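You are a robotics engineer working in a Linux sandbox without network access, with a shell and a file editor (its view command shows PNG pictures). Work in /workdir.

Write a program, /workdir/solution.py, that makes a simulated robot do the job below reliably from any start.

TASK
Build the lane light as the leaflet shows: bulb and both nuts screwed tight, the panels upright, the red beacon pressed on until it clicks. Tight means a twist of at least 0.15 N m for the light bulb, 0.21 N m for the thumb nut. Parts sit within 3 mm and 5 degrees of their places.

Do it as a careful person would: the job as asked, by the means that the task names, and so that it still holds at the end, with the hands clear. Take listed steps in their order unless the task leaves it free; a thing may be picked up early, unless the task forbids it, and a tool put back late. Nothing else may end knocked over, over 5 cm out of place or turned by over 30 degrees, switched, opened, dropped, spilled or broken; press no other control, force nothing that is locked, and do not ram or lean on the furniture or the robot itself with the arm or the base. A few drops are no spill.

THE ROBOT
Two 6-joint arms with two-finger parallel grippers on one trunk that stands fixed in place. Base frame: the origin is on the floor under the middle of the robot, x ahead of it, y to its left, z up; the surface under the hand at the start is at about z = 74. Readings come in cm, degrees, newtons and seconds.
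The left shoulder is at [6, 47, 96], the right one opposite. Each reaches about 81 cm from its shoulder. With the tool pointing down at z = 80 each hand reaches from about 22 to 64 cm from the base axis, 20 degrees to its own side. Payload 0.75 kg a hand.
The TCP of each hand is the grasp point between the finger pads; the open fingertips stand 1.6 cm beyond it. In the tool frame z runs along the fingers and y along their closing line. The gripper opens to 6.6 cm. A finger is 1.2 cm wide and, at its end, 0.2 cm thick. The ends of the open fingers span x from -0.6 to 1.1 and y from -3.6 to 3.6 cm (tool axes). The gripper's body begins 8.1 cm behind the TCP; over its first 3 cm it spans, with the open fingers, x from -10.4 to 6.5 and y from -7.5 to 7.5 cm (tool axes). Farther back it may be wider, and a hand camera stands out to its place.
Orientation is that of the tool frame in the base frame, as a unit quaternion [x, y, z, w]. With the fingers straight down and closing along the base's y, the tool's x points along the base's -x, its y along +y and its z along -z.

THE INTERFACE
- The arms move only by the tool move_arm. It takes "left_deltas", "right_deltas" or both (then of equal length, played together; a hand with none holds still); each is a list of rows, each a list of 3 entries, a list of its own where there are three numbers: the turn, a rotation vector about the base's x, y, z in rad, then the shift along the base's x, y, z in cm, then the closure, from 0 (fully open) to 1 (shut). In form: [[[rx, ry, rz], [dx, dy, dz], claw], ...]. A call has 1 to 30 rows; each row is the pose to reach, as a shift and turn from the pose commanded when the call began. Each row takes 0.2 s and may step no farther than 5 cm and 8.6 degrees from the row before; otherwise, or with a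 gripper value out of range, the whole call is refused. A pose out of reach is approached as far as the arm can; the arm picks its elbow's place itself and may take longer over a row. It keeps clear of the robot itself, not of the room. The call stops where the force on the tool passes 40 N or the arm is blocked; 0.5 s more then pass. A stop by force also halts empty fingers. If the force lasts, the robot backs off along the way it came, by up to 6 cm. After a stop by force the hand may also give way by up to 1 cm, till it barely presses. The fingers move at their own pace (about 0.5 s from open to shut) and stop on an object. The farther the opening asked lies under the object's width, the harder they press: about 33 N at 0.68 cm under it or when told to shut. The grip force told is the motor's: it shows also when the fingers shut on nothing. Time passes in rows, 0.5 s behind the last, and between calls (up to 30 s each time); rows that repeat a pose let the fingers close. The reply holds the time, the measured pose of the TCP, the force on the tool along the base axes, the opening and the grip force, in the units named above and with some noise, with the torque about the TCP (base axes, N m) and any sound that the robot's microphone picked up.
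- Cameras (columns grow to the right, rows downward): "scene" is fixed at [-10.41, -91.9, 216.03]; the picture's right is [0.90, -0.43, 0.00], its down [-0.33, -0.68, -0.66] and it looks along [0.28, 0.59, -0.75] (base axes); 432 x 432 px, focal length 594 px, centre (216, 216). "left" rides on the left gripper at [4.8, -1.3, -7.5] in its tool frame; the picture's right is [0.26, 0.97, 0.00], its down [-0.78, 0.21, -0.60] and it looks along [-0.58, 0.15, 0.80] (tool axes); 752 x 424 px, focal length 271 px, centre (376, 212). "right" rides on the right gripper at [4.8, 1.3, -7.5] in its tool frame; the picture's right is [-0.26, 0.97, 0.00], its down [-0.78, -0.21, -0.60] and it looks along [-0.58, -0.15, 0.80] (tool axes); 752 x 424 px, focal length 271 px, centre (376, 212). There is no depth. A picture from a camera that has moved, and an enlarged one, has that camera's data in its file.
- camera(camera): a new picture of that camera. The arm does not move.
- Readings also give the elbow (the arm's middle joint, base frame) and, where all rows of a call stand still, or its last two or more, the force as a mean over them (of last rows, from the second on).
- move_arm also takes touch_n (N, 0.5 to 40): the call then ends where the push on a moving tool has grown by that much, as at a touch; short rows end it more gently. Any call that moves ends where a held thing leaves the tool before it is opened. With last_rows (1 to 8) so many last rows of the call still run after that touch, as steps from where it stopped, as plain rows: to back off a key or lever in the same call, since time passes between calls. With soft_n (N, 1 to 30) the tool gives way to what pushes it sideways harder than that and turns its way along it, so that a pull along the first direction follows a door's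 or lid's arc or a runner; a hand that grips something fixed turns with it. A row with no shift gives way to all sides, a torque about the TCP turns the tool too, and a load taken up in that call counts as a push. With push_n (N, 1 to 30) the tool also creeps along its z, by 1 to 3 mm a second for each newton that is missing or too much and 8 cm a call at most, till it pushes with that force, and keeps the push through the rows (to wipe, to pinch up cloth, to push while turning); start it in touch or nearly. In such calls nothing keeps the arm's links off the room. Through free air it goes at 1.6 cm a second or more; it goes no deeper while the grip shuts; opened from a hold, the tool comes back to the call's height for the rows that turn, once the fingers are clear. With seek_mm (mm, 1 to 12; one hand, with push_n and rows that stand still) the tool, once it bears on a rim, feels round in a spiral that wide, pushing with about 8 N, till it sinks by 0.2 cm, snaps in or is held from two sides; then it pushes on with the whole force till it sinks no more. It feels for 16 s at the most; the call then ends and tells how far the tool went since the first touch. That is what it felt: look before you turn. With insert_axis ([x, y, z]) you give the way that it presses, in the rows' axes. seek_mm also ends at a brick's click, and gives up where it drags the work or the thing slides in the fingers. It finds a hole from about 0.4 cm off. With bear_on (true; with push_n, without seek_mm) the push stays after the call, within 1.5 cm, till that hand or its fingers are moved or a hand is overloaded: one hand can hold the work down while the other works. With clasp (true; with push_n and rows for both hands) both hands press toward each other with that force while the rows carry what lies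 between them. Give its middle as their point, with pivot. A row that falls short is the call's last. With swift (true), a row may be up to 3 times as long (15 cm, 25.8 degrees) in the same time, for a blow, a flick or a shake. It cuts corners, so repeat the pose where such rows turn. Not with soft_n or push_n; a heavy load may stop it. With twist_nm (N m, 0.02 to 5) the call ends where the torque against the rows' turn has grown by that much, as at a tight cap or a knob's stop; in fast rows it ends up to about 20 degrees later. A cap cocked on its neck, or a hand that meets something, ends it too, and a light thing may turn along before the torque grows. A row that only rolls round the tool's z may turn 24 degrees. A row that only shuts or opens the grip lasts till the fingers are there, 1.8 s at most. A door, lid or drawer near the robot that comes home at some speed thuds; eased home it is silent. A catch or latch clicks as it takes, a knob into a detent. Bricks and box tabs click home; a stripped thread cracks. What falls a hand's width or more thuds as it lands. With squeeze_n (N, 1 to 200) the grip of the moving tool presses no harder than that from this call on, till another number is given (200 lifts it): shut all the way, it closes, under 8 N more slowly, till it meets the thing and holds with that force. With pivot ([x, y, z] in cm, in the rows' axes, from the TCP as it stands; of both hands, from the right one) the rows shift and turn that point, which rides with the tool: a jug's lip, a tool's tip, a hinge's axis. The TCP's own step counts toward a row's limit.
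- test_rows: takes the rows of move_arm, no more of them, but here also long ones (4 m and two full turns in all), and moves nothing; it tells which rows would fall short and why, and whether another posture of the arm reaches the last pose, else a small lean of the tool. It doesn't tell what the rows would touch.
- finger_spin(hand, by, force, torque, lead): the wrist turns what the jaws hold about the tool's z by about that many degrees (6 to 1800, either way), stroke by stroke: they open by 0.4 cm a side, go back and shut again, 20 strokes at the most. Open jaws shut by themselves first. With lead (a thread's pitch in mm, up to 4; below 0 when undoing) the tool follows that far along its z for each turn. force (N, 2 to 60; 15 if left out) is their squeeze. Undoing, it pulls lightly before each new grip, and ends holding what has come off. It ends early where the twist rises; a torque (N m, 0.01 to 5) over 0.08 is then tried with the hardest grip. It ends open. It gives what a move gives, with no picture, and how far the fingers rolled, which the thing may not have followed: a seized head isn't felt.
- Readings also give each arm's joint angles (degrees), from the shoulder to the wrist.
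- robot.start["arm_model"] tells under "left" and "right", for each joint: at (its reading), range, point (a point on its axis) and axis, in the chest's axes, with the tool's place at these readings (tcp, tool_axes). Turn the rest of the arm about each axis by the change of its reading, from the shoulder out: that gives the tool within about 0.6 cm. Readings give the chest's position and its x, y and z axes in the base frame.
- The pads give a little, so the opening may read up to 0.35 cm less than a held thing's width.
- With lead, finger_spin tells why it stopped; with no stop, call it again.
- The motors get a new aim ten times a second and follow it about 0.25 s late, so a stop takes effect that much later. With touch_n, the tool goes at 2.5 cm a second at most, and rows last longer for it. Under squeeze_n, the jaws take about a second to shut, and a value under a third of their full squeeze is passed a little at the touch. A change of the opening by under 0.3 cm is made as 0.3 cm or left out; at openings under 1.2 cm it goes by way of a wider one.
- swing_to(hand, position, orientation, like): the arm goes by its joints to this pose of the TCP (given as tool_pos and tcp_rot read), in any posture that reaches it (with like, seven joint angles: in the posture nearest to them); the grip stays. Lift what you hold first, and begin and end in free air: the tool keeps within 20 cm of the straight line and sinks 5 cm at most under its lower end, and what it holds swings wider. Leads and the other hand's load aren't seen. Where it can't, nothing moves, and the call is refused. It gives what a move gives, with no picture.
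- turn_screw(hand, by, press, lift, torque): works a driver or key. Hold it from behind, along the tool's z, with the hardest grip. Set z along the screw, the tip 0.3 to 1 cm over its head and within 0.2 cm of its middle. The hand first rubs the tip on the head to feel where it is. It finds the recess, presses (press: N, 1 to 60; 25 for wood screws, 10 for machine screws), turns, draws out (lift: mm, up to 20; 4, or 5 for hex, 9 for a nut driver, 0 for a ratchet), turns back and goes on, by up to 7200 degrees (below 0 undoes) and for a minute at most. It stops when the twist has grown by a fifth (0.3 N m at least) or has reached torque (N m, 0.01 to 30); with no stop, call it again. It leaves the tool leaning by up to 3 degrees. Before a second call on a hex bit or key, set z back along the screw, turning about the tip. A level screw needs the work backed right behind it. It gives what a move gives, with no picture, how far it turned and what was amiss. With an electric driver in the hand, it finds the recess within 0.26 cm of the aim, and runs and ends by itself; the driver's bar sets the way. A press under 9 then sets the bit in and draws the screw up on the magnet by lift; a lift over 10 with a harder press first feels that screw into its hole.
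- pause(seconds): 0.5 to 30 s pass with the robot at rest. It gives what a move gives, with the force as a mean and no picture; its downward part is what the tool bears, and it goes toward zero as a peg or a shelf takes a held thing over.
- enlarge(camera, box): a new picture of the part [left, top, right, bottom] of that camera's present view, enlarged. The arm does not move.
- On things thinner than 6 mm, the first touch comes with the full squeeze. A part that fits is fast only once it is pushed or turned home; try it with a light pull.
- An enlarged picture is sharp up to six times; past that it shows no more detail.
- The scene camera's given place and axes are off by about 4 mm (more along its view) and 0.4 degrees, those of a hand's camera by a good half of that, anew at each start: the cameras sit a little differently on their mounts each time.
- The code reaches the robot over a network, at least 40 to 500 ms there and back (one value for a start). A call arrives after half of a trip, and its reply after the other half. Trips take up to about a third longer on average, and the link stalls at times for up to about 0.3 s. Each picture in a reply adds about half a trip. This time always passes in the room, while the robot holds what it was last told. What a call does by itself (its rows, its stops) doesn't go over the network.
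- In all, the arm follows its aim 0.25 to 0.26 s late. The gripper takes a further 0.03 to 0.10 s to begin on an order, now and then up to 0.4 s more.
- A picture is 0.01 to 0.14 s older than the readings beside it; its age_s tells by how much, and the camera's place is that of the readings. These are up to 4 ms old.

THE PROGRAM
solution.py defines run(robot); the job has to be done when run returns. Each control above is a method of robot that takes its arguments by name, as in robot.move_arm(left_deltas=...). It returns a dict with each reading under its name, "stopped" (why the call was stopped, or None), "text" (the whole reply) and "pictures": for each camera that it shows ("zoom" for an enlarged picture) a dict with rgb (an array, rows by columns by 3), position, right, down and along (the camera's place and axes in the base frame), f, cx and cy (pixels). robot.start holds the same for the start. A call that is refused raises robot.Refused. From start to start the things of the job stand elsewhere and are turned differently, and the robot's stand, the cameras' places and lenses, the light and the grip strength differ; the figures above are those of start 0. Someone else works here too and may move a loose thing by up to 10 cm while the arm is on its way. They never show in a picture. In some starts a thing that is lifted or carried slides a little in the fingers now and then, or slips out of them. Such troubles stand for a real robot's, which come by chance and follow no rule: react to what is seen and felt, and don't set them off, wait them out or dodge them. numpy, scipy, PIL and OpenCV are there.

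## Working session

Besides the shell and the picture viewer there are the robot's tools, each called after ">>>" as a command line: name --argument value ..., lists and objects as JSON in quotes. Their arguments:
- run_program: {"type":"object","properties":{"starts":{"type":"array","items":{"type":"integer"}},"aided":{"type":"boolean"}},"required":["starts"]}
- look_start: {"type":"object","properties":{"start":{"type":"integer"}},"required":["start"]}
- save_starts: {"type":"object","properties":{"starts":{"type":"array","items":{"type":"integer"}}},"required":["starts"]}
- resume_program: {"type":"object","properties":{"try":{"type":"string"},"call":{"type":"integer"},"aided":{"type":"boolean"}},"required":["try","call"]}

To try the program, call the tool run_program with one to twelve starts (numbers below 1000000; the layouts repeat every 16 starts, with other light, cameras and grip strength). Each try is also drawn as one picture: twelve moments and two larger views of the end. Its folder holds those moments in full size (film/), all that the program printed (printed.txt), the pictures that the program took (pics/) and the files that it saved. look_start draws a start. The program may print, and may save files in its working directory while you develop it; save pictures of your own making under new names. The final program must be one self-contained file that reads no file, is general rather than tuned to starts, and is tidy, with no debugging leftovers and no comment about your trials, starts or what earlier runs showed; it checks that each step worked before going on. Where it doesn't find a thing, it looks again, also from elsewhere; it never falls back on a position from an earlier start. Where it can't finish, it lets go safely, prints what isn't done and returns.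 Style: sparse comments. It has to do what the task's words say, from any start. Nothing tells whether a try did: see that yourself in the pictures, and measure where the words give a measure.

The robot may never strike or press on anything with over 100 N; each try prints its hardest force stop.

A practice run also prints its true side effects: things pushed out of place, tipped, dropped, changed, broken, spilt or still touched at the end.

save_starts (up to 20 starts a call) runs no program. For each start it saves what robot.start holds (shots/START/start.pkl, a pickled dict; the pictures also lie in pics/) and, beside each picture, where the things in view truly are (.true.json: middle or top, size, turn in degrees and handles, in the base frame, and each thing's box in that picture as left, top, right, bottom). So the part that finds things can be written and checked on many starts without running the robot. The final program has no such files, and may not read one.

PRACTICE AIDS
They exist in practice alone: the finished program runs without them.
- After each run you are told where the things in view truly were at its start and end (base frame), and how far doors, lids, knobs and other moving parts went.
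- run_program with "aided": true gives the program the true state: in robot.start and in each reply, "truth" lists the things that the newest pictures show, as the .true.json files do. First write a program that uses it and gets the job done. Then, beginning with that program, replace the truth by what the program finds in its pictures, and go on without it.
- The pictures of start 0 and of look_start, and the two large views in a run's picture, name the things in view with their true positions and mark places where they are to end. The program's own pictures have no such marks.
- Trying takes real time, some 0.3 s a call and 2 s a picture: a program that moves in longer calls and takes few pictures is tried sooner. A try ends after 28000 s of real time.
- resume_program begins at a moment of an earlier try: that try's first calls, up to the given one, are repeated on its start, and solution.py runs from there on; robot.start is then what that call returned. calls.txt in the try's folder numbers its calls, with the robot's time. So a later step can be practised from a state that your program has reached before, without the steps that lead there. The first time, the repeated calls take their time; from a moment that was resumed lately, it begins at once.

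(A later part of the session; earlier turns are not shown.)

```bash
cd /workdir; cat src/g_arm.py src/h_sight.py
```

```text
from f_belief import *


# ---------------------------------------------------------------- arms

FRICTION = np.array([0.10, 0.10, 0.10, 0.11, 0.18, 0.10])
SAG = np.array([0.0, 0.146, 0.17, 0.6, 0.0, 0.0])
OFFSETS = np.array([0.6, 0.6, 1.1, 1.7, 1.1, 1.8])
FLEX = np.array([0.0, 0.1, 0.3, 0.3, 0.3, 0.0])
PLAY = np.array([0.12, 0.08, 0.10, 0.20, 0.15, 0.20])
SUBSETS = np.array(list(itertools.product((0.0, 1.0), repeat=6)))


class Trouble(Exception):
    """A step that did not work and may be tried again."""


class Arm:
    """One arm. Its true pose is its reading plus joint offsets, flex and play, which the filter learns."""

    def __init__(self, robot, belief, name):
        start = robot.start
        self.robot, self.belief, self.name = robot, belief, name
        self.side = 1 if name == "left" else -1
        self.chain = Chain(start["arm_model"][name], np.array(start["chest position"]))
        self.errors, self.claw, self.held = np.zeros(18), 0.0, None
        self.slot = belief.enrol(self, np.diag(np.r_[OFFSETS, FLEX, PLAY] ** 2))
        self.q = None
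        self.note(start)
        self.command = self.holding(self.q)
        self.eye = Eye(belief, name, start["pictures"][name], self)

    def absorb(self, step):
        self.errors = self.errors + step
        self.pose = self.chain.forward(self.q + self.bend(self.q))

    def bend(self, q):
        return self.errors[:6] + self.errors[6:12] * self.chain.weight(q) + self.errors[12:]

    def jacobian(self):
        J, joints = np.zeros((6, len(self.belief.P))), self.chain.jacobian(self.q, self.pose[:3, 3])
        J[:, self.slot] = np.hstack([joints, joints * self.chain.weight(self.q), joints])
        return J

    def note(self, reply):
        self.gap, self.force = reply[self.name + "_finger_gap"], np.array(reply[self.name + "_ft_force"])
        self.torque = np.array(reply[self.name + "_wrist_torque"])
        q = np.array(reply[self.name + "_joint angles"])[JOINTS]
        place = self.chain.forward(q)[:3, 3]
        J = self.chain.jacobian(q, place)[:3]
        self.sense(q + J.T @ np.linalg.solve(J @ J.T + 0.7 * np.eye(3), reply[self.name + "_tool_pos"] - place))

    def sense(self, q):
        if self.q is not None:
            moved = np.abs(q - self.q)
            self.forget(np.exp(-moved / 25 - moved.max() / 60))
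        self.q = q
        self.absorb(0)

    def forget(self, kept):
        """Lets the play of the joints take new values."""
        play, P = np.arange(self.slot.stop - 6, self.slot.stop), self.belief.P
        P[play] *= kept[:, None]
        P[:, play] *= kept
        P[play, play] += (1 - kept ** 2) * PLAY ** 2
        self.errors[12:] *= kept

    def aim(self, T):
        """Joint readings that bring the true tool to T."""
        q = self.chain.solve(T)[0]
        return q - self.bend(q - self.errors[:6])

    def bodies(self, q=None, gap=None):
        links = self.chain.links(self.q + self.bend(self.q) if q is None else q)
        return links + [(finger_boxes(self.gap if gap is None else gap), links[0][1])]

    def holding(self, q):
        """The joint command that just bears the arm's weight at q."""
        return q - SAG * self.chain.weight(q)

    def friction(self, q):
        return FRICTION + 0.1 * np.abs(self.chain.weight(q))

    @property
    def slack(self):
        return self.command - self.holding(self.q)

    def send(self, commands, **options):
        """One call through these joint commands."""
        rows = [between(self.chain.forward(self.command), self.chain.forward(c)) for c in commands]
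        rows = [[d[3:].tolist(), d[:3].tolist(), float(self.claw)] for d in rows]
        reply = self.robot.move_arm(**{self.name + "_deltas": rows}, **options)
        self.note(reply)
        self.command = self.q if reply["stopped"] else commands[-1]
        if self.held and self.gap < 0.4 * self.held.kind.width:
            thing, self.held = self.held, None
            thing.put(None, thing.pose, on_table(3, 30))
            thing.known = False
            raise Trouble(f"the {thing.kind.name} slipped out of the fingers")
        return reply

    def follow(self, path, step=3.0, touching=False, ease=1.0, **options):
        """Goes through joint readings, leading each joint by its friction. Returns the last reply."""
        rows, q, slack = [], self.q, self.slack
        for goal in path:
            band = self.friction(goal)
            lead = np.where(np.abs(goal - q) > 0.02, np.sign(goal - q) * band, np.clip(slack, -band, band))
            lead = np.where(lead * slack < 0, slack + ease * (lead - slack), lead)
            move = between(self.chain.forward(q), self.chain.forward(goal))
            n = int(max(norm(move[:3]) / step, deg(norm(move[3:])) / 5.5, np.abs(goal - q).max() / 5)) + 1
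            rows += [(q + (goal - q) * k / n, slack + (lead - slack) * min(1, k / 2 + (n < 2))) for k in range(1, n + 1)]
            q, slack = goal, lead
        for i in range(0, len(rows), 30):
            before = self.q
            reply = self.send([self.holding(q) + lead for q, lead in rows[i:i + 30]], **options)
            if reply["stopped"]:
                break
        if not touching and not reply["stopped"]:
            sliding = (np.sign(lead) * (self.q - before) > 0.15) & (np.abs(lead) >= band)
            self.command = self.command + np.where(sliding, 0.4 * (lead - self.slack), 0)
            self.command = self.holding(self.q) + np.clip(self.slack, -1.1 * band, 1.1 * band)
        return reply

    def straight(self, goal, step=1.5, **options):
        start, shift = self.pose, between(self.pose, goal)
        n = int(max(norm(shift[:3]) / step, deg(norm(shift[3:])) / 5)) + 1
        return self.follow([self.aim(nudged(start, shift * k / n)) for k in range(1, n + 1)], **options)

    def settle(self, goal, point, tolerance, tries=10):
        """Brings a point of the tool and the tool's turn within tolerance, reversing as few joints as it can."""
        for _ in range(tries):
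            now = self.pose @ pose(point)
            error = between(now, goal @ pose(point)) / tolerance
            if np.abs(error).max() < 1:
                return True
            J = self.chain.jacobian(self.q, now[:3, 3]) / tolerance[:, None]
            Js = J * SUBSETS[:, None]
            moves = np.linalg.solve(Js.transpose(0, 2, 1) @ Js + 0.02 * np.eye(6), (error @ Js)[..., None])[..., 0]
            scatter = SUBSETS * (0.02 + 0.2 * np.abs(np.sign(moves) * self.friction(self.q) - self.slack))
            cost = ((moves @ J.T - error) ** 2).sum(1) + ((scatter * norm(J, axis=0)) ** 2).sum(1)
            cost[0] = np.inf
            if self.follow([self.q + moves[cost.argmin()]], ease=0.85)["stopped"]:
                raise Trouble("the hand met something")
        return False

    def shake(self, strength):
        """Jiggles the joints about their command, less and less, so that friction lets go."""
        amplitude = strength * (self.friction(self.q) + [0.3, 0.0, 0.15, 0.5, 0.5, 0.5])
        phases = np.arange(10)[:, None] * np.pi * np.array([0.5, 1, 1, 1, 0.5, 1]) + [0, 0, np.pi, 0, np.pi / 2, 0]
        return self.send([*(self.command + amplitude * np.cos(phases) * np.linspace(1.2, 0.5, 10)[:, None]), self.command])

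    def relax(self):
        self.send([self.holding(self.q)] * 2)

    def grip(self, gap, squeeze=200):
        """Opens the fingers to this gap, or with 0 shuts them with at most this force."""
        self.claw = float(np.clip(1 - gap / JAWS, 0, 1))
        return self.send([self.command] * 3, squeeze_n=squeeze)
from g_arm import *


# ---------------------------------------------------------------- sight

BENCH = np.array([[15.0, -58.0], [82.0, 62.0]])
FINEST = 27  # pixels per cm


class Sight:
    """The cameras, and what is known of the arms and the things."""

    def __init__(self, robot):
        self.robot, self.belief = robot, Belief()
        self.arms = [Arm(robot, self.belief, name) for name in ("left", "right")]
        self.scene = Eye(self.belief, "scene", robot.start["pictures"]["scene"])
        kinds = [LAMP, RACK, HOLDER, ROOF, BEACON, BULB, NUT, NUT, *PANELS]
        self.things = [Thing(self.belief, kind) for kind in kinds]
        self.lamp, self.rack, self.holder, self.roof, self.beacon, self.bulb = self.things[:6]
        self.nuts, self.panels = self.things[6:8], self.things[8:]
        self.parked, self.bench, self.furniture = set(), BENCH, []

    def shoot(self, eye, points=None, pad=1.5):
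        """A picture, enlarged round the given points; None if they are out of view."""
        box, size = None, eye.plain.size
        if points is not None:
            P = apply(inv(eye.pose), points)
            uv, pad = eye.plain.pixel(P), pad * eye.plain.f / max(P[:, 2].min(), 3)
            lo, hi = np.maximum(uv.min(0) - pad, 0), np.minimum(uv.max(0) + pad, size)
            if (hi - lo < 2.2 * pad).any() and not eye.plain.within(uv).any():
                return None
            part = max(((hi - lo) / size).max(), 1 / 6, eye.plain.f / (FINEST * max(P[:, 2].mean(), 3)))
            corner = np.clip((lo + hi - part * size) / 2, 0, size * (1 - part))
            box = np.r_[corner, corner + part * size].tolist() if part < 0.8 else None
        if box:
            return Picture(self.robot.enlarge(camera=eye.name, box=box)["pictures"]["zoom"], eye.gains)
        return Picture(self.robot.camera(camera=eye.name)["pictures"][eye.name], eye.gains)

    def blockers(self, eye, thing):
        bodies = [(t.kind.shape, t.pose) for t in self.things if t.known and t is not thing]
        for arm in self.arms:
            bodies += [(finger_hulls(arm.gap, grow=0.1), arm.pose)] if arm is eye.arm else arm.bodies()
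        return [(shape, inv(eye.pose) @ T) for shape, T in bodies]

    def expected(self, eye, picture, body, shape):
        T, J = relative(eye, body)
        middle = apply(T, shape.middle)
        far = norm(middle)
        S = J @ self.belief.P @ J.T + spread(0.012 + 0.0002 * far, 0.08)
        S[:3, :3] += np.outer(middle, middle) * (0.002 + 0.3 * far / (picture.f * shape.radius)) ** 2
        return T, J, S

    def match(self, eye, picture, body, shape, others):
        """Fits a body's edges within what the filter allows, without changing the filter."""
        T, _, S = self.expected(eye, picture, body, shape)
        return locate(picture, shape, T, S, others)

    def learn(self, eye, picture, body, shape, found):
        T, J, S = self.expected(eye, picture, body, shape)
        self.belief.update(J, S, between(T, found.T), found.info)

    def measure(self, eye, picture, thing):
        if picture is None:
            return Fit(None)
        shape, others = thing.kind.shape, self.blockers(eye, thing)
        found = self.match(eye, picture, thing, shape, others)
        if found.share < 0.8 and found.shown > 40:
            trusted = self.belief.P.copy()
            if thing is self.lamp:
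                self.belief.P *= 9
            else:
                thing.loosen(thing.give(4))
            wider = self.match(eye, picture, thing, shape, others)
            if wider.good and wider.count > 1.15 * found.count and wider.share > 0.7:
                found = wider
            else:
                self.belief.P = trusted
        if found.good:
            self.learn(eye, picture, thing, shape, found)
        return found

    def look(self, eye, things, points=None, pad=1.5):
        """Measures these things, in this order, in a new picture."""
        picture = self.shoot(eye, points, pad)
        return [self.measure(eye, picture, thing) for thing in things]

    def outline(self, thing):
        return apply(thing.pose, thing.kind.shape.corners)

    def calibrate(self, arm):
        """Finds how the hand's camera sits, from the fingertips."""
        for gap in (0.6, 3.0):
            arm.grip(gap)
            picture = self.shoot(arm.eye, apply(arm.pose, [(0, -2, 1.6), (0, 2, 1.6), (0, 0, -1)]), 1.0)
            fingers = finger_hulls(arm.gap, DARK)
            found = self.match(arm.eye, picture, arm, fingers, ())
            if found.good:
                self.learn(arm.eye, picture, arm, fingers, found)

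    def spots(self, eye, picture, thing, kind, near):
        """Places on the table, the likeliest first, where a patch of the kind's paint and size stands out."""
        hidden = np.zeros(picture.size[::-1], np.uint8)
        for shape, T in self.blockers(eye, thing):
            for middle, half in zip(shape.middles, shape.halves) if not shape.hulls else ():
                P = apply(T, middle + half * np.array(list(itertools.product((-1, 1), repeat=3))))
                if P[:, 2].min() > 3:
                    cv2.fillConvexPoly(hidden, cv2.convexHull(picture.pixel(P).astype(np.int32)), 1)
        axes = [np.arange(lo, hi, np.clip(kind.size / 3, 0.6, 1.5)) for lo, hi in BENCH.T]
        places = np.stack(np.meshgrid(*axes, apply(kind.resting(0, 0, 0), kind.anchor)[2]), -1).reshape(-1, 3)
        P = apply(inv(eye.pose), places)
        keep = picture.within(picture.pixel(P)) & (P[:, 2] > 5)
        places, P, angle = places[keep], P[keep], np.arange(12)[:, None] * np.pi / 6
        if not len(P):
            return []
        e1 = unit(np.cross(P, [0, 1, 0]))
        ring = kind.size * (np.cos(angle) * e1[:, None] + np.sin(angle) * np.cross(unit(P), e1)[:, None])
        uvs = [picture.pixel(P[:, None] + k * ring) for k in (np.resize([0.7, 0.45], 12)[:, None], 1.4)]
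        inner, outer = (picture.colour(uv) for uv in uvs)
        cells = [np.clip(uv.astype(int), 0, picture.size - 1) for uv in uvs]
        seen = picture.within(uvs[0]) & (hidden[cells[0][..., 1], cells[0][..., 0]] == 0)
        inside = painted(inner, kind.paint)
        if kind.paint == WHITE:
            seen &= painted(outer, WHITE) | ~inside
            votes = np.where(inside, np.clip(np.log((inner.sum(-1) + 9) / (outer.sum(-1) + 9)) / 0.2, -1, 1), -1)
        else:
            votes = 1.0 * inside - 0.6 * painted(outer, kind.paint) * (hidden[cells[1][..., 1], cells[1][..., 0]] == 0)
        score, found = (votes * seen).sum(1) / np.maximum(seen.sum(1), 8), []
        if near is not None:
            score *= np.where(norm(places - near, axis=1) < 15, 1, 0.6)
        while score.max() > (0.1 if kind is FULL_RACK else 0.22) and len(found) < 4:
            found.append(places[score.argmax()])
            score[norm(places - found[-1], axis=1) < 1.5 + 1.2 * kind.size] = 0
        return found

    def find(self, eye, picture, thing, near=None):
        """Searches a picture for a thing that rests on the table."""
        kind, thing.known = FULL_RACK if thing is self.rack else thing.kind, False
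        shape, best = kind.shape, None
        yaws = np.arange(0, 360 if kind is BULB else kind.period or 1, 10 if shape.radius > 8 else 15)
        for place in self.spots(eye, picture, thing, kind, near):
            doubt = 1.0 + 0.6 * kind.size
            close = self.shoot(eye, place[None], norm(shape.corners - kind.anchor, axis=1).max() + doubt / 2)
            camera, others, tries = eye.pose, self.blockers(eye, thing), []
            far = norm(place - camera[:3, 3])
            small = close.shrunk(close.f / far * shape.radius / 36)
            for yaw in yaws:
                T = kind.resting(0, 0, yaw)
                T = shifted(T, place - apply(T, kind.anchor))
                for score, offset in slide(small, shape, inv(camera) @ T, others, doubt * small.f / far, 1):
                    ray = camera[:3, :3] @ small.ray(small.pixel(apply(inv(camera), place)) + offset)
                    tries.append((score, shifted(T, camera[:3, 3] + ray * (place[2] - camera[2, 3]) / ray[2] - place)))
            for _, T in sorted(tries, key=lambda t: -t[0])[:4]:
                thing.put(None, T, on_table(0.8, 7))
                found = self.match(eye, close, thing, shape, others)
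                whole = len(Edges(close, shape, found.T).points)
                merit = found.share * min(1, found.shown / (0.6 * whole + 1)) ** 0.5
                if found.good and merit > (best[0] if best else 0.62) and coated(close, kind, found.T, others) > 1.35 - merit:
                    best = merit, camera @ found.T, close
                if best and best[0] > 0.88:
                    break
            if best and best[0] > 0.72:
                break
        if best:
            thing.lay(kind.settled(best[1]), 0.8, 7)
            found = self.match(eye, best[2], thing, shape, self.blockers(eye, thing))
            thing.loosen(spread([20, 20, 0.15 * (thing is self.lamp)], [0, 0, 20]))
            self.learn(eye, best[2], thing, shape, found)
        return bool(best)
```

```bash
cd /workdir; cat src/i_plan.py src/j_scout.py
```

```text
from h_sight import *


# ---------------------------------------------------------------- planning

ROOM = Shape([slab(70, 150, 0, TABLE, NOTHING, x=84)] + [slab(90, 20, 0, 200, NOTHING, x=50, y=y) for y in (-86, 86)])


@functools.lru_cache(None)
def grasps(kind):
    """Tool poses in the part's frame, and what each costs."""
    offsets = np.array([0, -0.3, 0.3, -0.65, 0.65]) * kind.shape.halves[0, 0] if kind in PANELS else [0.0]
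    turns = range(0, 180, 15) if kind is ROOF else [0]
    tilts, skews = (range(-126, 127, 9), (0, -20, 20, -40, 40)) if kind is BULB else (range(-66, 67, 6), [0])
    options = list(itertools.product(tilts, turns, offsets, skews))
    return (np.array([grasp(kind, *option) for option in options]),
            np.array([0.15 * abs(offset) + 0.05 * abs(skew) for _, _, offset, skew in options]))


def grasp(kind, tilt, turn=0, offset=0, skew=0):
    pad = [TIP[0] * min(1, 0.3 + abs(tilt) / 15), 0, TIP[2] - kind.depth]
    return pose((offset, 0, kind.grip), rot_z(turn) @ rot_y(-tilt) @ DOWN @ rot_z(skew)) @ inv(pose(pad))


def opening(kind):
    return min(JAWS, kind.width + 2.2)


def backed(arm, tool, height):
    """The tool pose raised, and drawn back along the fingers where the arm can."""
    drawn = raised(shifted(tool, -height * tool[:3, 2]), height * (1 + tool[2, 2]))
    return drawn if arm.chain.solve(drawn)[1] > 0 else raised(tool, height)


def facing(arm, place, point, pitch):
    """The tool pose that puts the hand's camera at a place, seeing a point `pitch` degrees off the fingers' line."""
    d = np.array(point) - place
    R = rot_z(deg(np.arctan2(d[1], d[0]))) @ rot_y(pitch - deg(np.arctan2(norm(d[:2]), -d[2]))) @ DOWN
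    return pose(place - R @ arm.eye.mount[:3, 3], R)


def crowding(arm, tool, gap, obstacles, margin=0.6):
    """A cost that grows as the arm comes near things."""
    *links, fingers = arm.bodies(arm.chain.solve(tool)[0], gap)
    body = clearance(solids(links), obstacles)
    if body < margin:
        return np.inf
    tips = clearance(solids([fingers]), obstacles, 1.0)
    return np.inf if tips < margin - 0.58 else 1.5 / (body + 0.1) + 0.3 / (max(tips, 0) + 0.2)


class Site:
    """A seat at which one arm is to take or leave a part, with the grasps that it can use there."""

    def __init__(self, planner, arm, thing, seat, ignore=(), holds=None):
        kind = thing.kind
        self.arm, self.kind, self.seat, self.T = arm, kind, seat, seat.at(seat.rest)
        self.grasps, self.prices = grasps(kind) if holds is None else (np.array(holds), np.zeros(len(holds)))
        self.margin = 0.6 if holds is None else 0.1
        self.turns = np.array([pose(R=rot_z(a)) for a in range(0, 360, kind.period or 15)])
        self.obstacles = planner.obstacles(arm, (thing, *ignore), False)
        tools, self.checked = self.T @ self.turns @ self.grasps[:, None], {}
        self.costs = 0.5 * (deg(np.arccos(np.clip(-tools[..., 2, 2], -1, 1))) / 30) ** 2
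        for height in (0, max(seat.mouth - seat.rest + 1.5, 3.5)):
            q, room = arm.chain.solve(tools + pose(UP * height) - pose())
            strain = 4 / np.maximum(room, 1) + 0.2 * (q[..., [3, 5]] ** 2).sum(-1) / 1e4
            self.costs += np.where(room > 10 * self.margin - 2, strain, np.inf)
        self.bounds = self.costs.min(1)

    def best(self, g):
        """Cost and symmetric turn of the best way to use grasp g."""
        if g not in self.checked:
            best = np.inf, None
            for s in np.argsort(self.costs[g]):
                if self.costs[g, s] < best[0]:
                    tool = self.T @ self.turns[s] @ self.grasps[g]
                    cost = self.costs[g, s] + crowding(self.arm, tool, opening(self.kind), self.obstacles, self.margin)
                    best = (cost, self.turns[s]) if cost < best[0] else best
            self.checked[g] = best
        return self.checked[g]

    def usable(self):
        options = [(self.best(g)[0] + self.prices[g], g) for g in np.nonzero(np.isfinite(self.bounds))[0]]
        return [(cost, self.best(g)[1] @ self.grasps[g]) for cost, g in sorted(options) if np.isfinite(cost)]


class Carry:
    """One arm taking a part with a grasp to a seat, or, without one, to where the other hand takes it over."""

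    def __init__(self, arm, cost=np.inf, grasp=None, seat=None, meeting=None):
        self.arm, self.cost, self.grasp, self.seat, self.meeting = arm, cost, grasp, seat, meeting


def cheapest(starts, ends):
    best = Carry(None)
    for a, b in zip(starts, ends):
        bounds = a.prices + a.bounds + b.bounds
        for g in np.argsort(bounds):
            if bounds[g] + 1.2 >= best.cost:
                break
            if np.isfinite(b.best(g)[0]) and a.prices[g] + a.best(g)[0] + b.best(g)[0] < best.cost:
                best = Carry(a.arm, a.prices[g] + a.best(g)[0] + b.best(g)[0], a.best(g)[1] @ a.grasps[g], b.seat)
    return best


def price(chain):
    return sum(carry.cost + 1.5 for carry in chain)


class Planner(Sight):
    def other(self, arm):
        return self.arms[arm is self.arms[0]]

    def obstacles(self, arm, ignore=(), with_arm=True):
        bodies = [(ROOM, pose()), *self.furniture] + [(t.kind.shape, t.pose) for t in self.things if t.known and t not in ignore]
        return solids(bodies + (self.other(arm).bodies() if with_arm else []))

    def route(self, arm, goal):
        """Joint readings on a free way to the goal."""
        obstacles, start = self.obstacles(arm, [arm.held]), arm.q
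        bend = arm.bend((start + goal) / 2)

        def room(q):
            bodies = arm.bodies(q + bend)
            if arm.held:
                bodies.append((arm.held.kind.shape, bodies[0][1] @ arm.held.T))
            return clearance(solids(bodies), obstacles), bodies[0][1][:3, 3]

        def free(path):
            for a, b in zip(path, path[1:]):
                n = int((np.abs(b - a) * [1, 1, 1, 0.4, 0.4, 0.3]).max() / 2) + 2
                for share in np.random.default_rng(0).permutation(np.linspace(0, 1, n)):
                    gap, place = room(a + (b - a) * share)
                    if gap < min(3.0, *(g - 0.3 + 0.15 * norm(place - p) for g, p in ends)) or place[0] < 14:
                        return False
            return True

        def above(q, height):
            lifted, spare = arm.chain.solve(raised(arm.chain.forward(q), height))
            return lifted if spare > 0 else q + height * np.array([0, -1, 0, 0, 0.5, 0])

        ends = [room(start), room(goal)]
        for a, b in sorted(itertools.product((0, 5, 10, 16, 24), repeat=2), key=sum):
            path = [start, above(start, a), above(goal, b), goal]
            if free(path):
                return path[1:]
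        rng = np.random.default_rng(1)
        for _ in range(300):
            a, b = (above(q, rng.uniform(0, 20)) for q in (start, goal))
            via = above((start + goal) / 2, 15) + rng.normal(0, [15, 12, 15, 15, 15, 15])
            if arm.chain.solve(arm.chain.forward(via))[1] > 0 and free([start, a, via, b, goal]):
                return [a, via, b, goal]
        raise Trouble("no free way for the arm")

    def lookout(self, arm, point, places, pitch):
        """Of these camera places, the reachable one at which the arm hides least from the scene camera."""
        camera, obstacles, options = self.scene.pose, self.obstacles(arm, [arm.held], False), []
        table = np.array([(x, y, TABLE + 3) for x in range(25, 70, 4) for y in range(-42, 50, 4)], float)
        weights = 1 + 8 * (norm(table - point, axis=1) < 16)
        for place in places:
            tool = facing(arm, np.array(place, float), point, pitch)
            q, room = arm.chain.solve(tool)
            if room > 8 and clearance(solids(arm.bodies(q, JAWS)), obstacles) > 3.5:
                hidden = cast([(s, inv(camera) @ T) for s, T in arm.bodies(q)], unit(apply(inv(camera), table)))[2] >= 0
                options.append((weights @ hidden + 0.5 * abs(norm(place - np.array(point)) - 45), tool))
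        return min(options, key=lambda option: option[0])[1] if options else None

    def post(self, arm, points, busy, liked):
        """A tool pose from which this hand's camera sees the points diagonally, clear of the busy bodies."""
        middle, options = points.mean(0), []
        obstacles = [np.vstack(pair) for pair in zip(self.obstacles(arm, (), False), solids(busy))]
        for bearing, far, rise in itertools.product(range(75, 170, 10), (26, 32, 40, 50), (22, 32, 45)):
            place = middle + rot_z(arm.side * bearing) @ rot_y(-rise) @ [far, 0, 0]
            tool = facing(arm, place, middle, 26)
            q, room = arm.chain.solve(tool)
            if room > 8 and tool[0, 3] > 16 and clearance(solids(arm.bodies(q, JAWS)), obstacles, 5) > 4.5:
                depth = cast([(shape, shifted(T, -place)) for shape, T in busy], unit(points - place))[0]
                hidden = (depth < norm(points - place, axis=1) - 1).mean()
                options.append((6 * hidden + (bearing - liked) ** 2 / 600 + far / 12 + rise / 30, tool))
        return min(options, key=lambda option: option[0])[1] if options else None

    def free_spots(self, thing, towards, reserved=(), movable=()):
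        """Empty seats on the known part of the table, nearest first to some points, each with the movable things in its way."""
        kind, (lo, hi), spots = thing.kind, self.bench, []
        fixed = [(t.kind.shape, t.pose) for t in self.things if t.known and t is not thing and t not in movable]
        fixed, step = solids([*fixed, *reserved, *self.furniture]), 3.0 if kind is BULB else 2.0
        for x, y in itertools.product(np.arange(lo[0], hi[0], step), np.arange(lo[1], hi[1], step)):
            far = sum(max(norm([x, y] - p[:2]), 45) ** 4 for p in towards) ** 0.25
            spots += [(far, x, y, yaw) for yaw in range(0, 360 if kind is BULB else kind.period or 1, 30)]
        for _, x, y, yaw in sorted(spots):
            T = kind.resting(x, y, yaw)
            body, edge = solids([(kind.shape, T)]), apply(T, kind.shape.corners)[:, 0].min()
            if edge > lo[0] - (3 if kind is ROOF else 1) and clearance(body, fixed) > (1.2 if kind is ROOF else 2.5):
                yield Seat(None, T), [t for t in movable if clearance(body, solids([(t.kind.shape, t.pose)])) < 1.2]

    def sites(self, thing, seat, ignore=()):
        return [Site(self, arm, thing, seat, ignore) for arm in self.arms]

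    def handover(self, thing, starts, ends):
        """Two carries that pass a panel from hand to hand."""
        gap, half_turn = opening(thing.kind), pose(R=rot_z(180))
        hand = lambda g: solids([(HAND, g), (finger_boxes(gap), g)])
        pairs = [(c1 + c2, a.arm, g1, turn @ g2) for a, b in zip(starts, ends[::-1])
                 for (c1, g1), (c2, g2) in itertools.product(a.usable(), b.usable()) for turn in (pose(), half_turn)]
        for cost, giver, g1, g2 in sorted(pairs, key=lambda pair: pair[0]):
            if g1[:3, 2] @ g2[:3, 2] < 0.6 and clearance(hand(g1), hand(g2), 1.5) > 1.2:
                taker, options = self.other(giver), []
                roll = deg(np.arctan2(-g1[0, 2] - g2[0, 2], -g1[2, 2] - g2[2, 2]))
                for x, y, yaw in itertools.product((30, 36), (-6, 0, 6), (70, 90, 110, 250, 270, 290)):
                    T = pose((x, y, 104), rot_z(yaw) @ rot_y(-roll)) @ pose(-UP * thing.kind.grip)
                    (q1, room1), (q2, room2) = giver.chain.solve(T @ g1), taker.chain.solve(T @ g2)
                    if min(room1, room2) > 10 and clearance(solids(giver.bodies(q1, gap)[1:4]), solids(taker.bodies(q2, gap))) > 3:
                        options.append((np.abs(np.r_[q1[[3, 5]], q2[[3, 5]]]).sum() - min(room1, room2, 40), T))
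                if options:
                    meeting = min(options, key=lambda option: option[0])[1]
                    return [Carry(giver, cost + 6, g1, meeting=meeting), Carry(taker, 0, g2, ends[0].seat)]
        return [Carry(None)]

    def plan(self, thing, seat, reserved=None):
        """The cheapest chain of carries to a seat, and the small parts in its way. With reserved space, a relay is forced."""
        first, last = self.sites(thing, Seat(None, thing.pose)), self.sites(thing, seat)
        targets = [(last, [])]
        if thing is self.bulb and self.holder.known and thing.parent is not self.holder:
            stage = self.sites(thing, Seat(self.holder, pose(UP * (0.3 + GLOBE)), 1.7, 0, [-UP * GLOBE], within(0.1, 0.3, 1.5, 9)))
            targets.append((stage, [cheapest(stage, last)]))
        best = [Carry(None)] if reserved else min(([cheapest(first, target)] + rest for target, rest in targets), key=price)
        if thing.kind in PANELS:
            return (best if price(best) < 22 else min(best, self.handover(thing, first, last), key=price)), []
        fine, blockers = 9 if len(targets) == 1 else 13, []
        if price(best) > fine:
            shoulders = [min((arm.chain.shoulder for arm in self.arms), key=lambda s: norm(s - T[:3, 3])) for T in (thing.pose, seat.at())]
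            movable = [t for t in (*self.nuts, self.beacon) if t.known and not t.parent] if thing is self.roof else []
            score = price(best)
            for tried, (spot, in_way) in enumerate(self.free_spots(thing, shoulders, reserved or (), movable)):
                if tried > (400 if np.isinf(score) else 60):
                    break
                middle = self.sites(thing, spot, in_way)
                onward = min(([cheapest(middle, target)] + rest for target, rest in targets), key=price)
                if price(onward) + 4 + 5 * len(in_way) < score:
                    chain = [cheapest(first, middle)] + onward
                    if price(chain) + 1 + 5 * len(in_way) < score:
                        score, best, blockers = price(chain) + 1 + 5 * len(in_way), chain, in_way
        return best, blockers
from i_plan import *


# ---------------------------------------------------------------- getting about and finding things

class Scout(Planner):
    def travel(self, arm, tool):
        stopped = arm.follow(self.route(arm, arm.aim(tool)))["stopped"]
        if stopped:
            raise Trouble(f"the {arm.name} arm was stopped: {stopped}")

    def park(self, arm):
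        """Takes a hand to its own side, from where its camera watches the lamp."""
        if arm not in self.parked:
            point = raised(self.lamp.pose, 10)[:3, 3] if self.lamp.known else np.array([46.0, 6.0, 80.0])
            places = [(x, arm.side * y, z) for x in (18, 26, 34, 42) for y in (40, 46, 52) for z in (104, 111, 118)]
            arm.claw = 0.0
            self.travel(arm, self.lookout(arm, point, places, 26))
            self.parked.add(arm)

    def engage(self, arm):
        self.park(self.other(arm))
        self.parked.discard(arm)

    def attend(self, arm, tools, points, bearing=135):
        """Posts the other hand where it sees the points while this one works at these tool poses."""
        busy = arm.bodies() + [body for tool in tools for body in arm.bodies(arm.aim(tool))]
        tool = self.post(self.other(arm), points, busy, bearing)
        if tool is not None:
            self.parked.discard(self.other(arm))
            self.travel(self.other(arm), tool)
            self.look(self.other(arm).eye, [self.lamp], self.outline(self.lamp))

    def scan(self, eye, missing, near):
        picture = self.shoot(eye)
        if eye.arm and self.lamp.known:
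            self.measure(eye, picture, self.lamp)
        for thing in list(missing):
            if (self.lamp.known or thing is self.lamp) and self.find(eye, picture, thing, near):
                missing.remove(thing)
                for part, slot in zip(self.panels, SLOTS) if thing is self.rack else ():
                    part.put(thing, slot, spread([0.4, 0.08, 0.05], [2.0, 0.3, 0.8]))
                    part.known = True
        return not missing

    def search(self, things, near=None):
        """Finds things on the table: from the scene camera, then with the hands' cameras from place after place."""
        missing = list(things)
        for thing in missing:
            thing.known = False
        if self.scan(self.scene, missing, near):
            return
        points = [(x, y) for y in (-24, 30, 0) for x in (35, 58)]
        if near is not None:
            points = [near[:2]] + sorted(points, key=lambda p: norm(p - near[:2]))
        for x, y in points:
            arm, point = self.arms[int(y < 0)], np.array([x, y, TABLE])
            places = [(min(x, 50) - back, y + arm.side * out, z) for back in (3, 10) for out in (0, 10, 20) for z in (108, 115)]
            tool = self.lookout(arm, point, places, 14)
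            if tool is not None:
                self.engage(arm)
                self.travel(arm, tool)
                if self.scan(arm.eye, missing, near) or self.scan(self.scene, missing, near):
                    return
        raise Trouble("did not find the " + ", ".join(thing.kind.name for thing in missing))

    def chart(self):
        """Notes where the table surely is, and keeps the space behind the lamp for the leaflet."""
        things = [thing for thing in self.things[:8] if thing.known]
        places = np.array([thing.pose[:2, 3] for thing in things])
        self.bench = places.min(0) - 1, places.max(0) + [2, 0]
        foot = np.r_[self.lamp.pose[:2, 3] + (17, 0), TABLE]
        corners = np.vstack([self.outline(thing) for thing in things]) - foot
        beside = corners[corners[:, 0] > 0, 1]
        left, right = min([32, *beside[beside > 12]]), max([-32, *beside[beside < -12]])
        self.furniture = [(Shape([((0, right + 1, 0), (15, left - 1, 29), NOTHING)]), pose(foot, rot_y(20)))]

    def survey(self):
        for arm in self.arms:
            self.calibrate(arm)
            self.park(arm)
        self.search(self.things[:8])
        self.chart()
        self.parked.clear()
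        for arm in self.arms:
            self.park(arm)
            self.look(arm.eye, [self.lamp, self.roof, self.holder])
            self.look(arm.eye, [self.lamp], self.outline(self.lamp))
```

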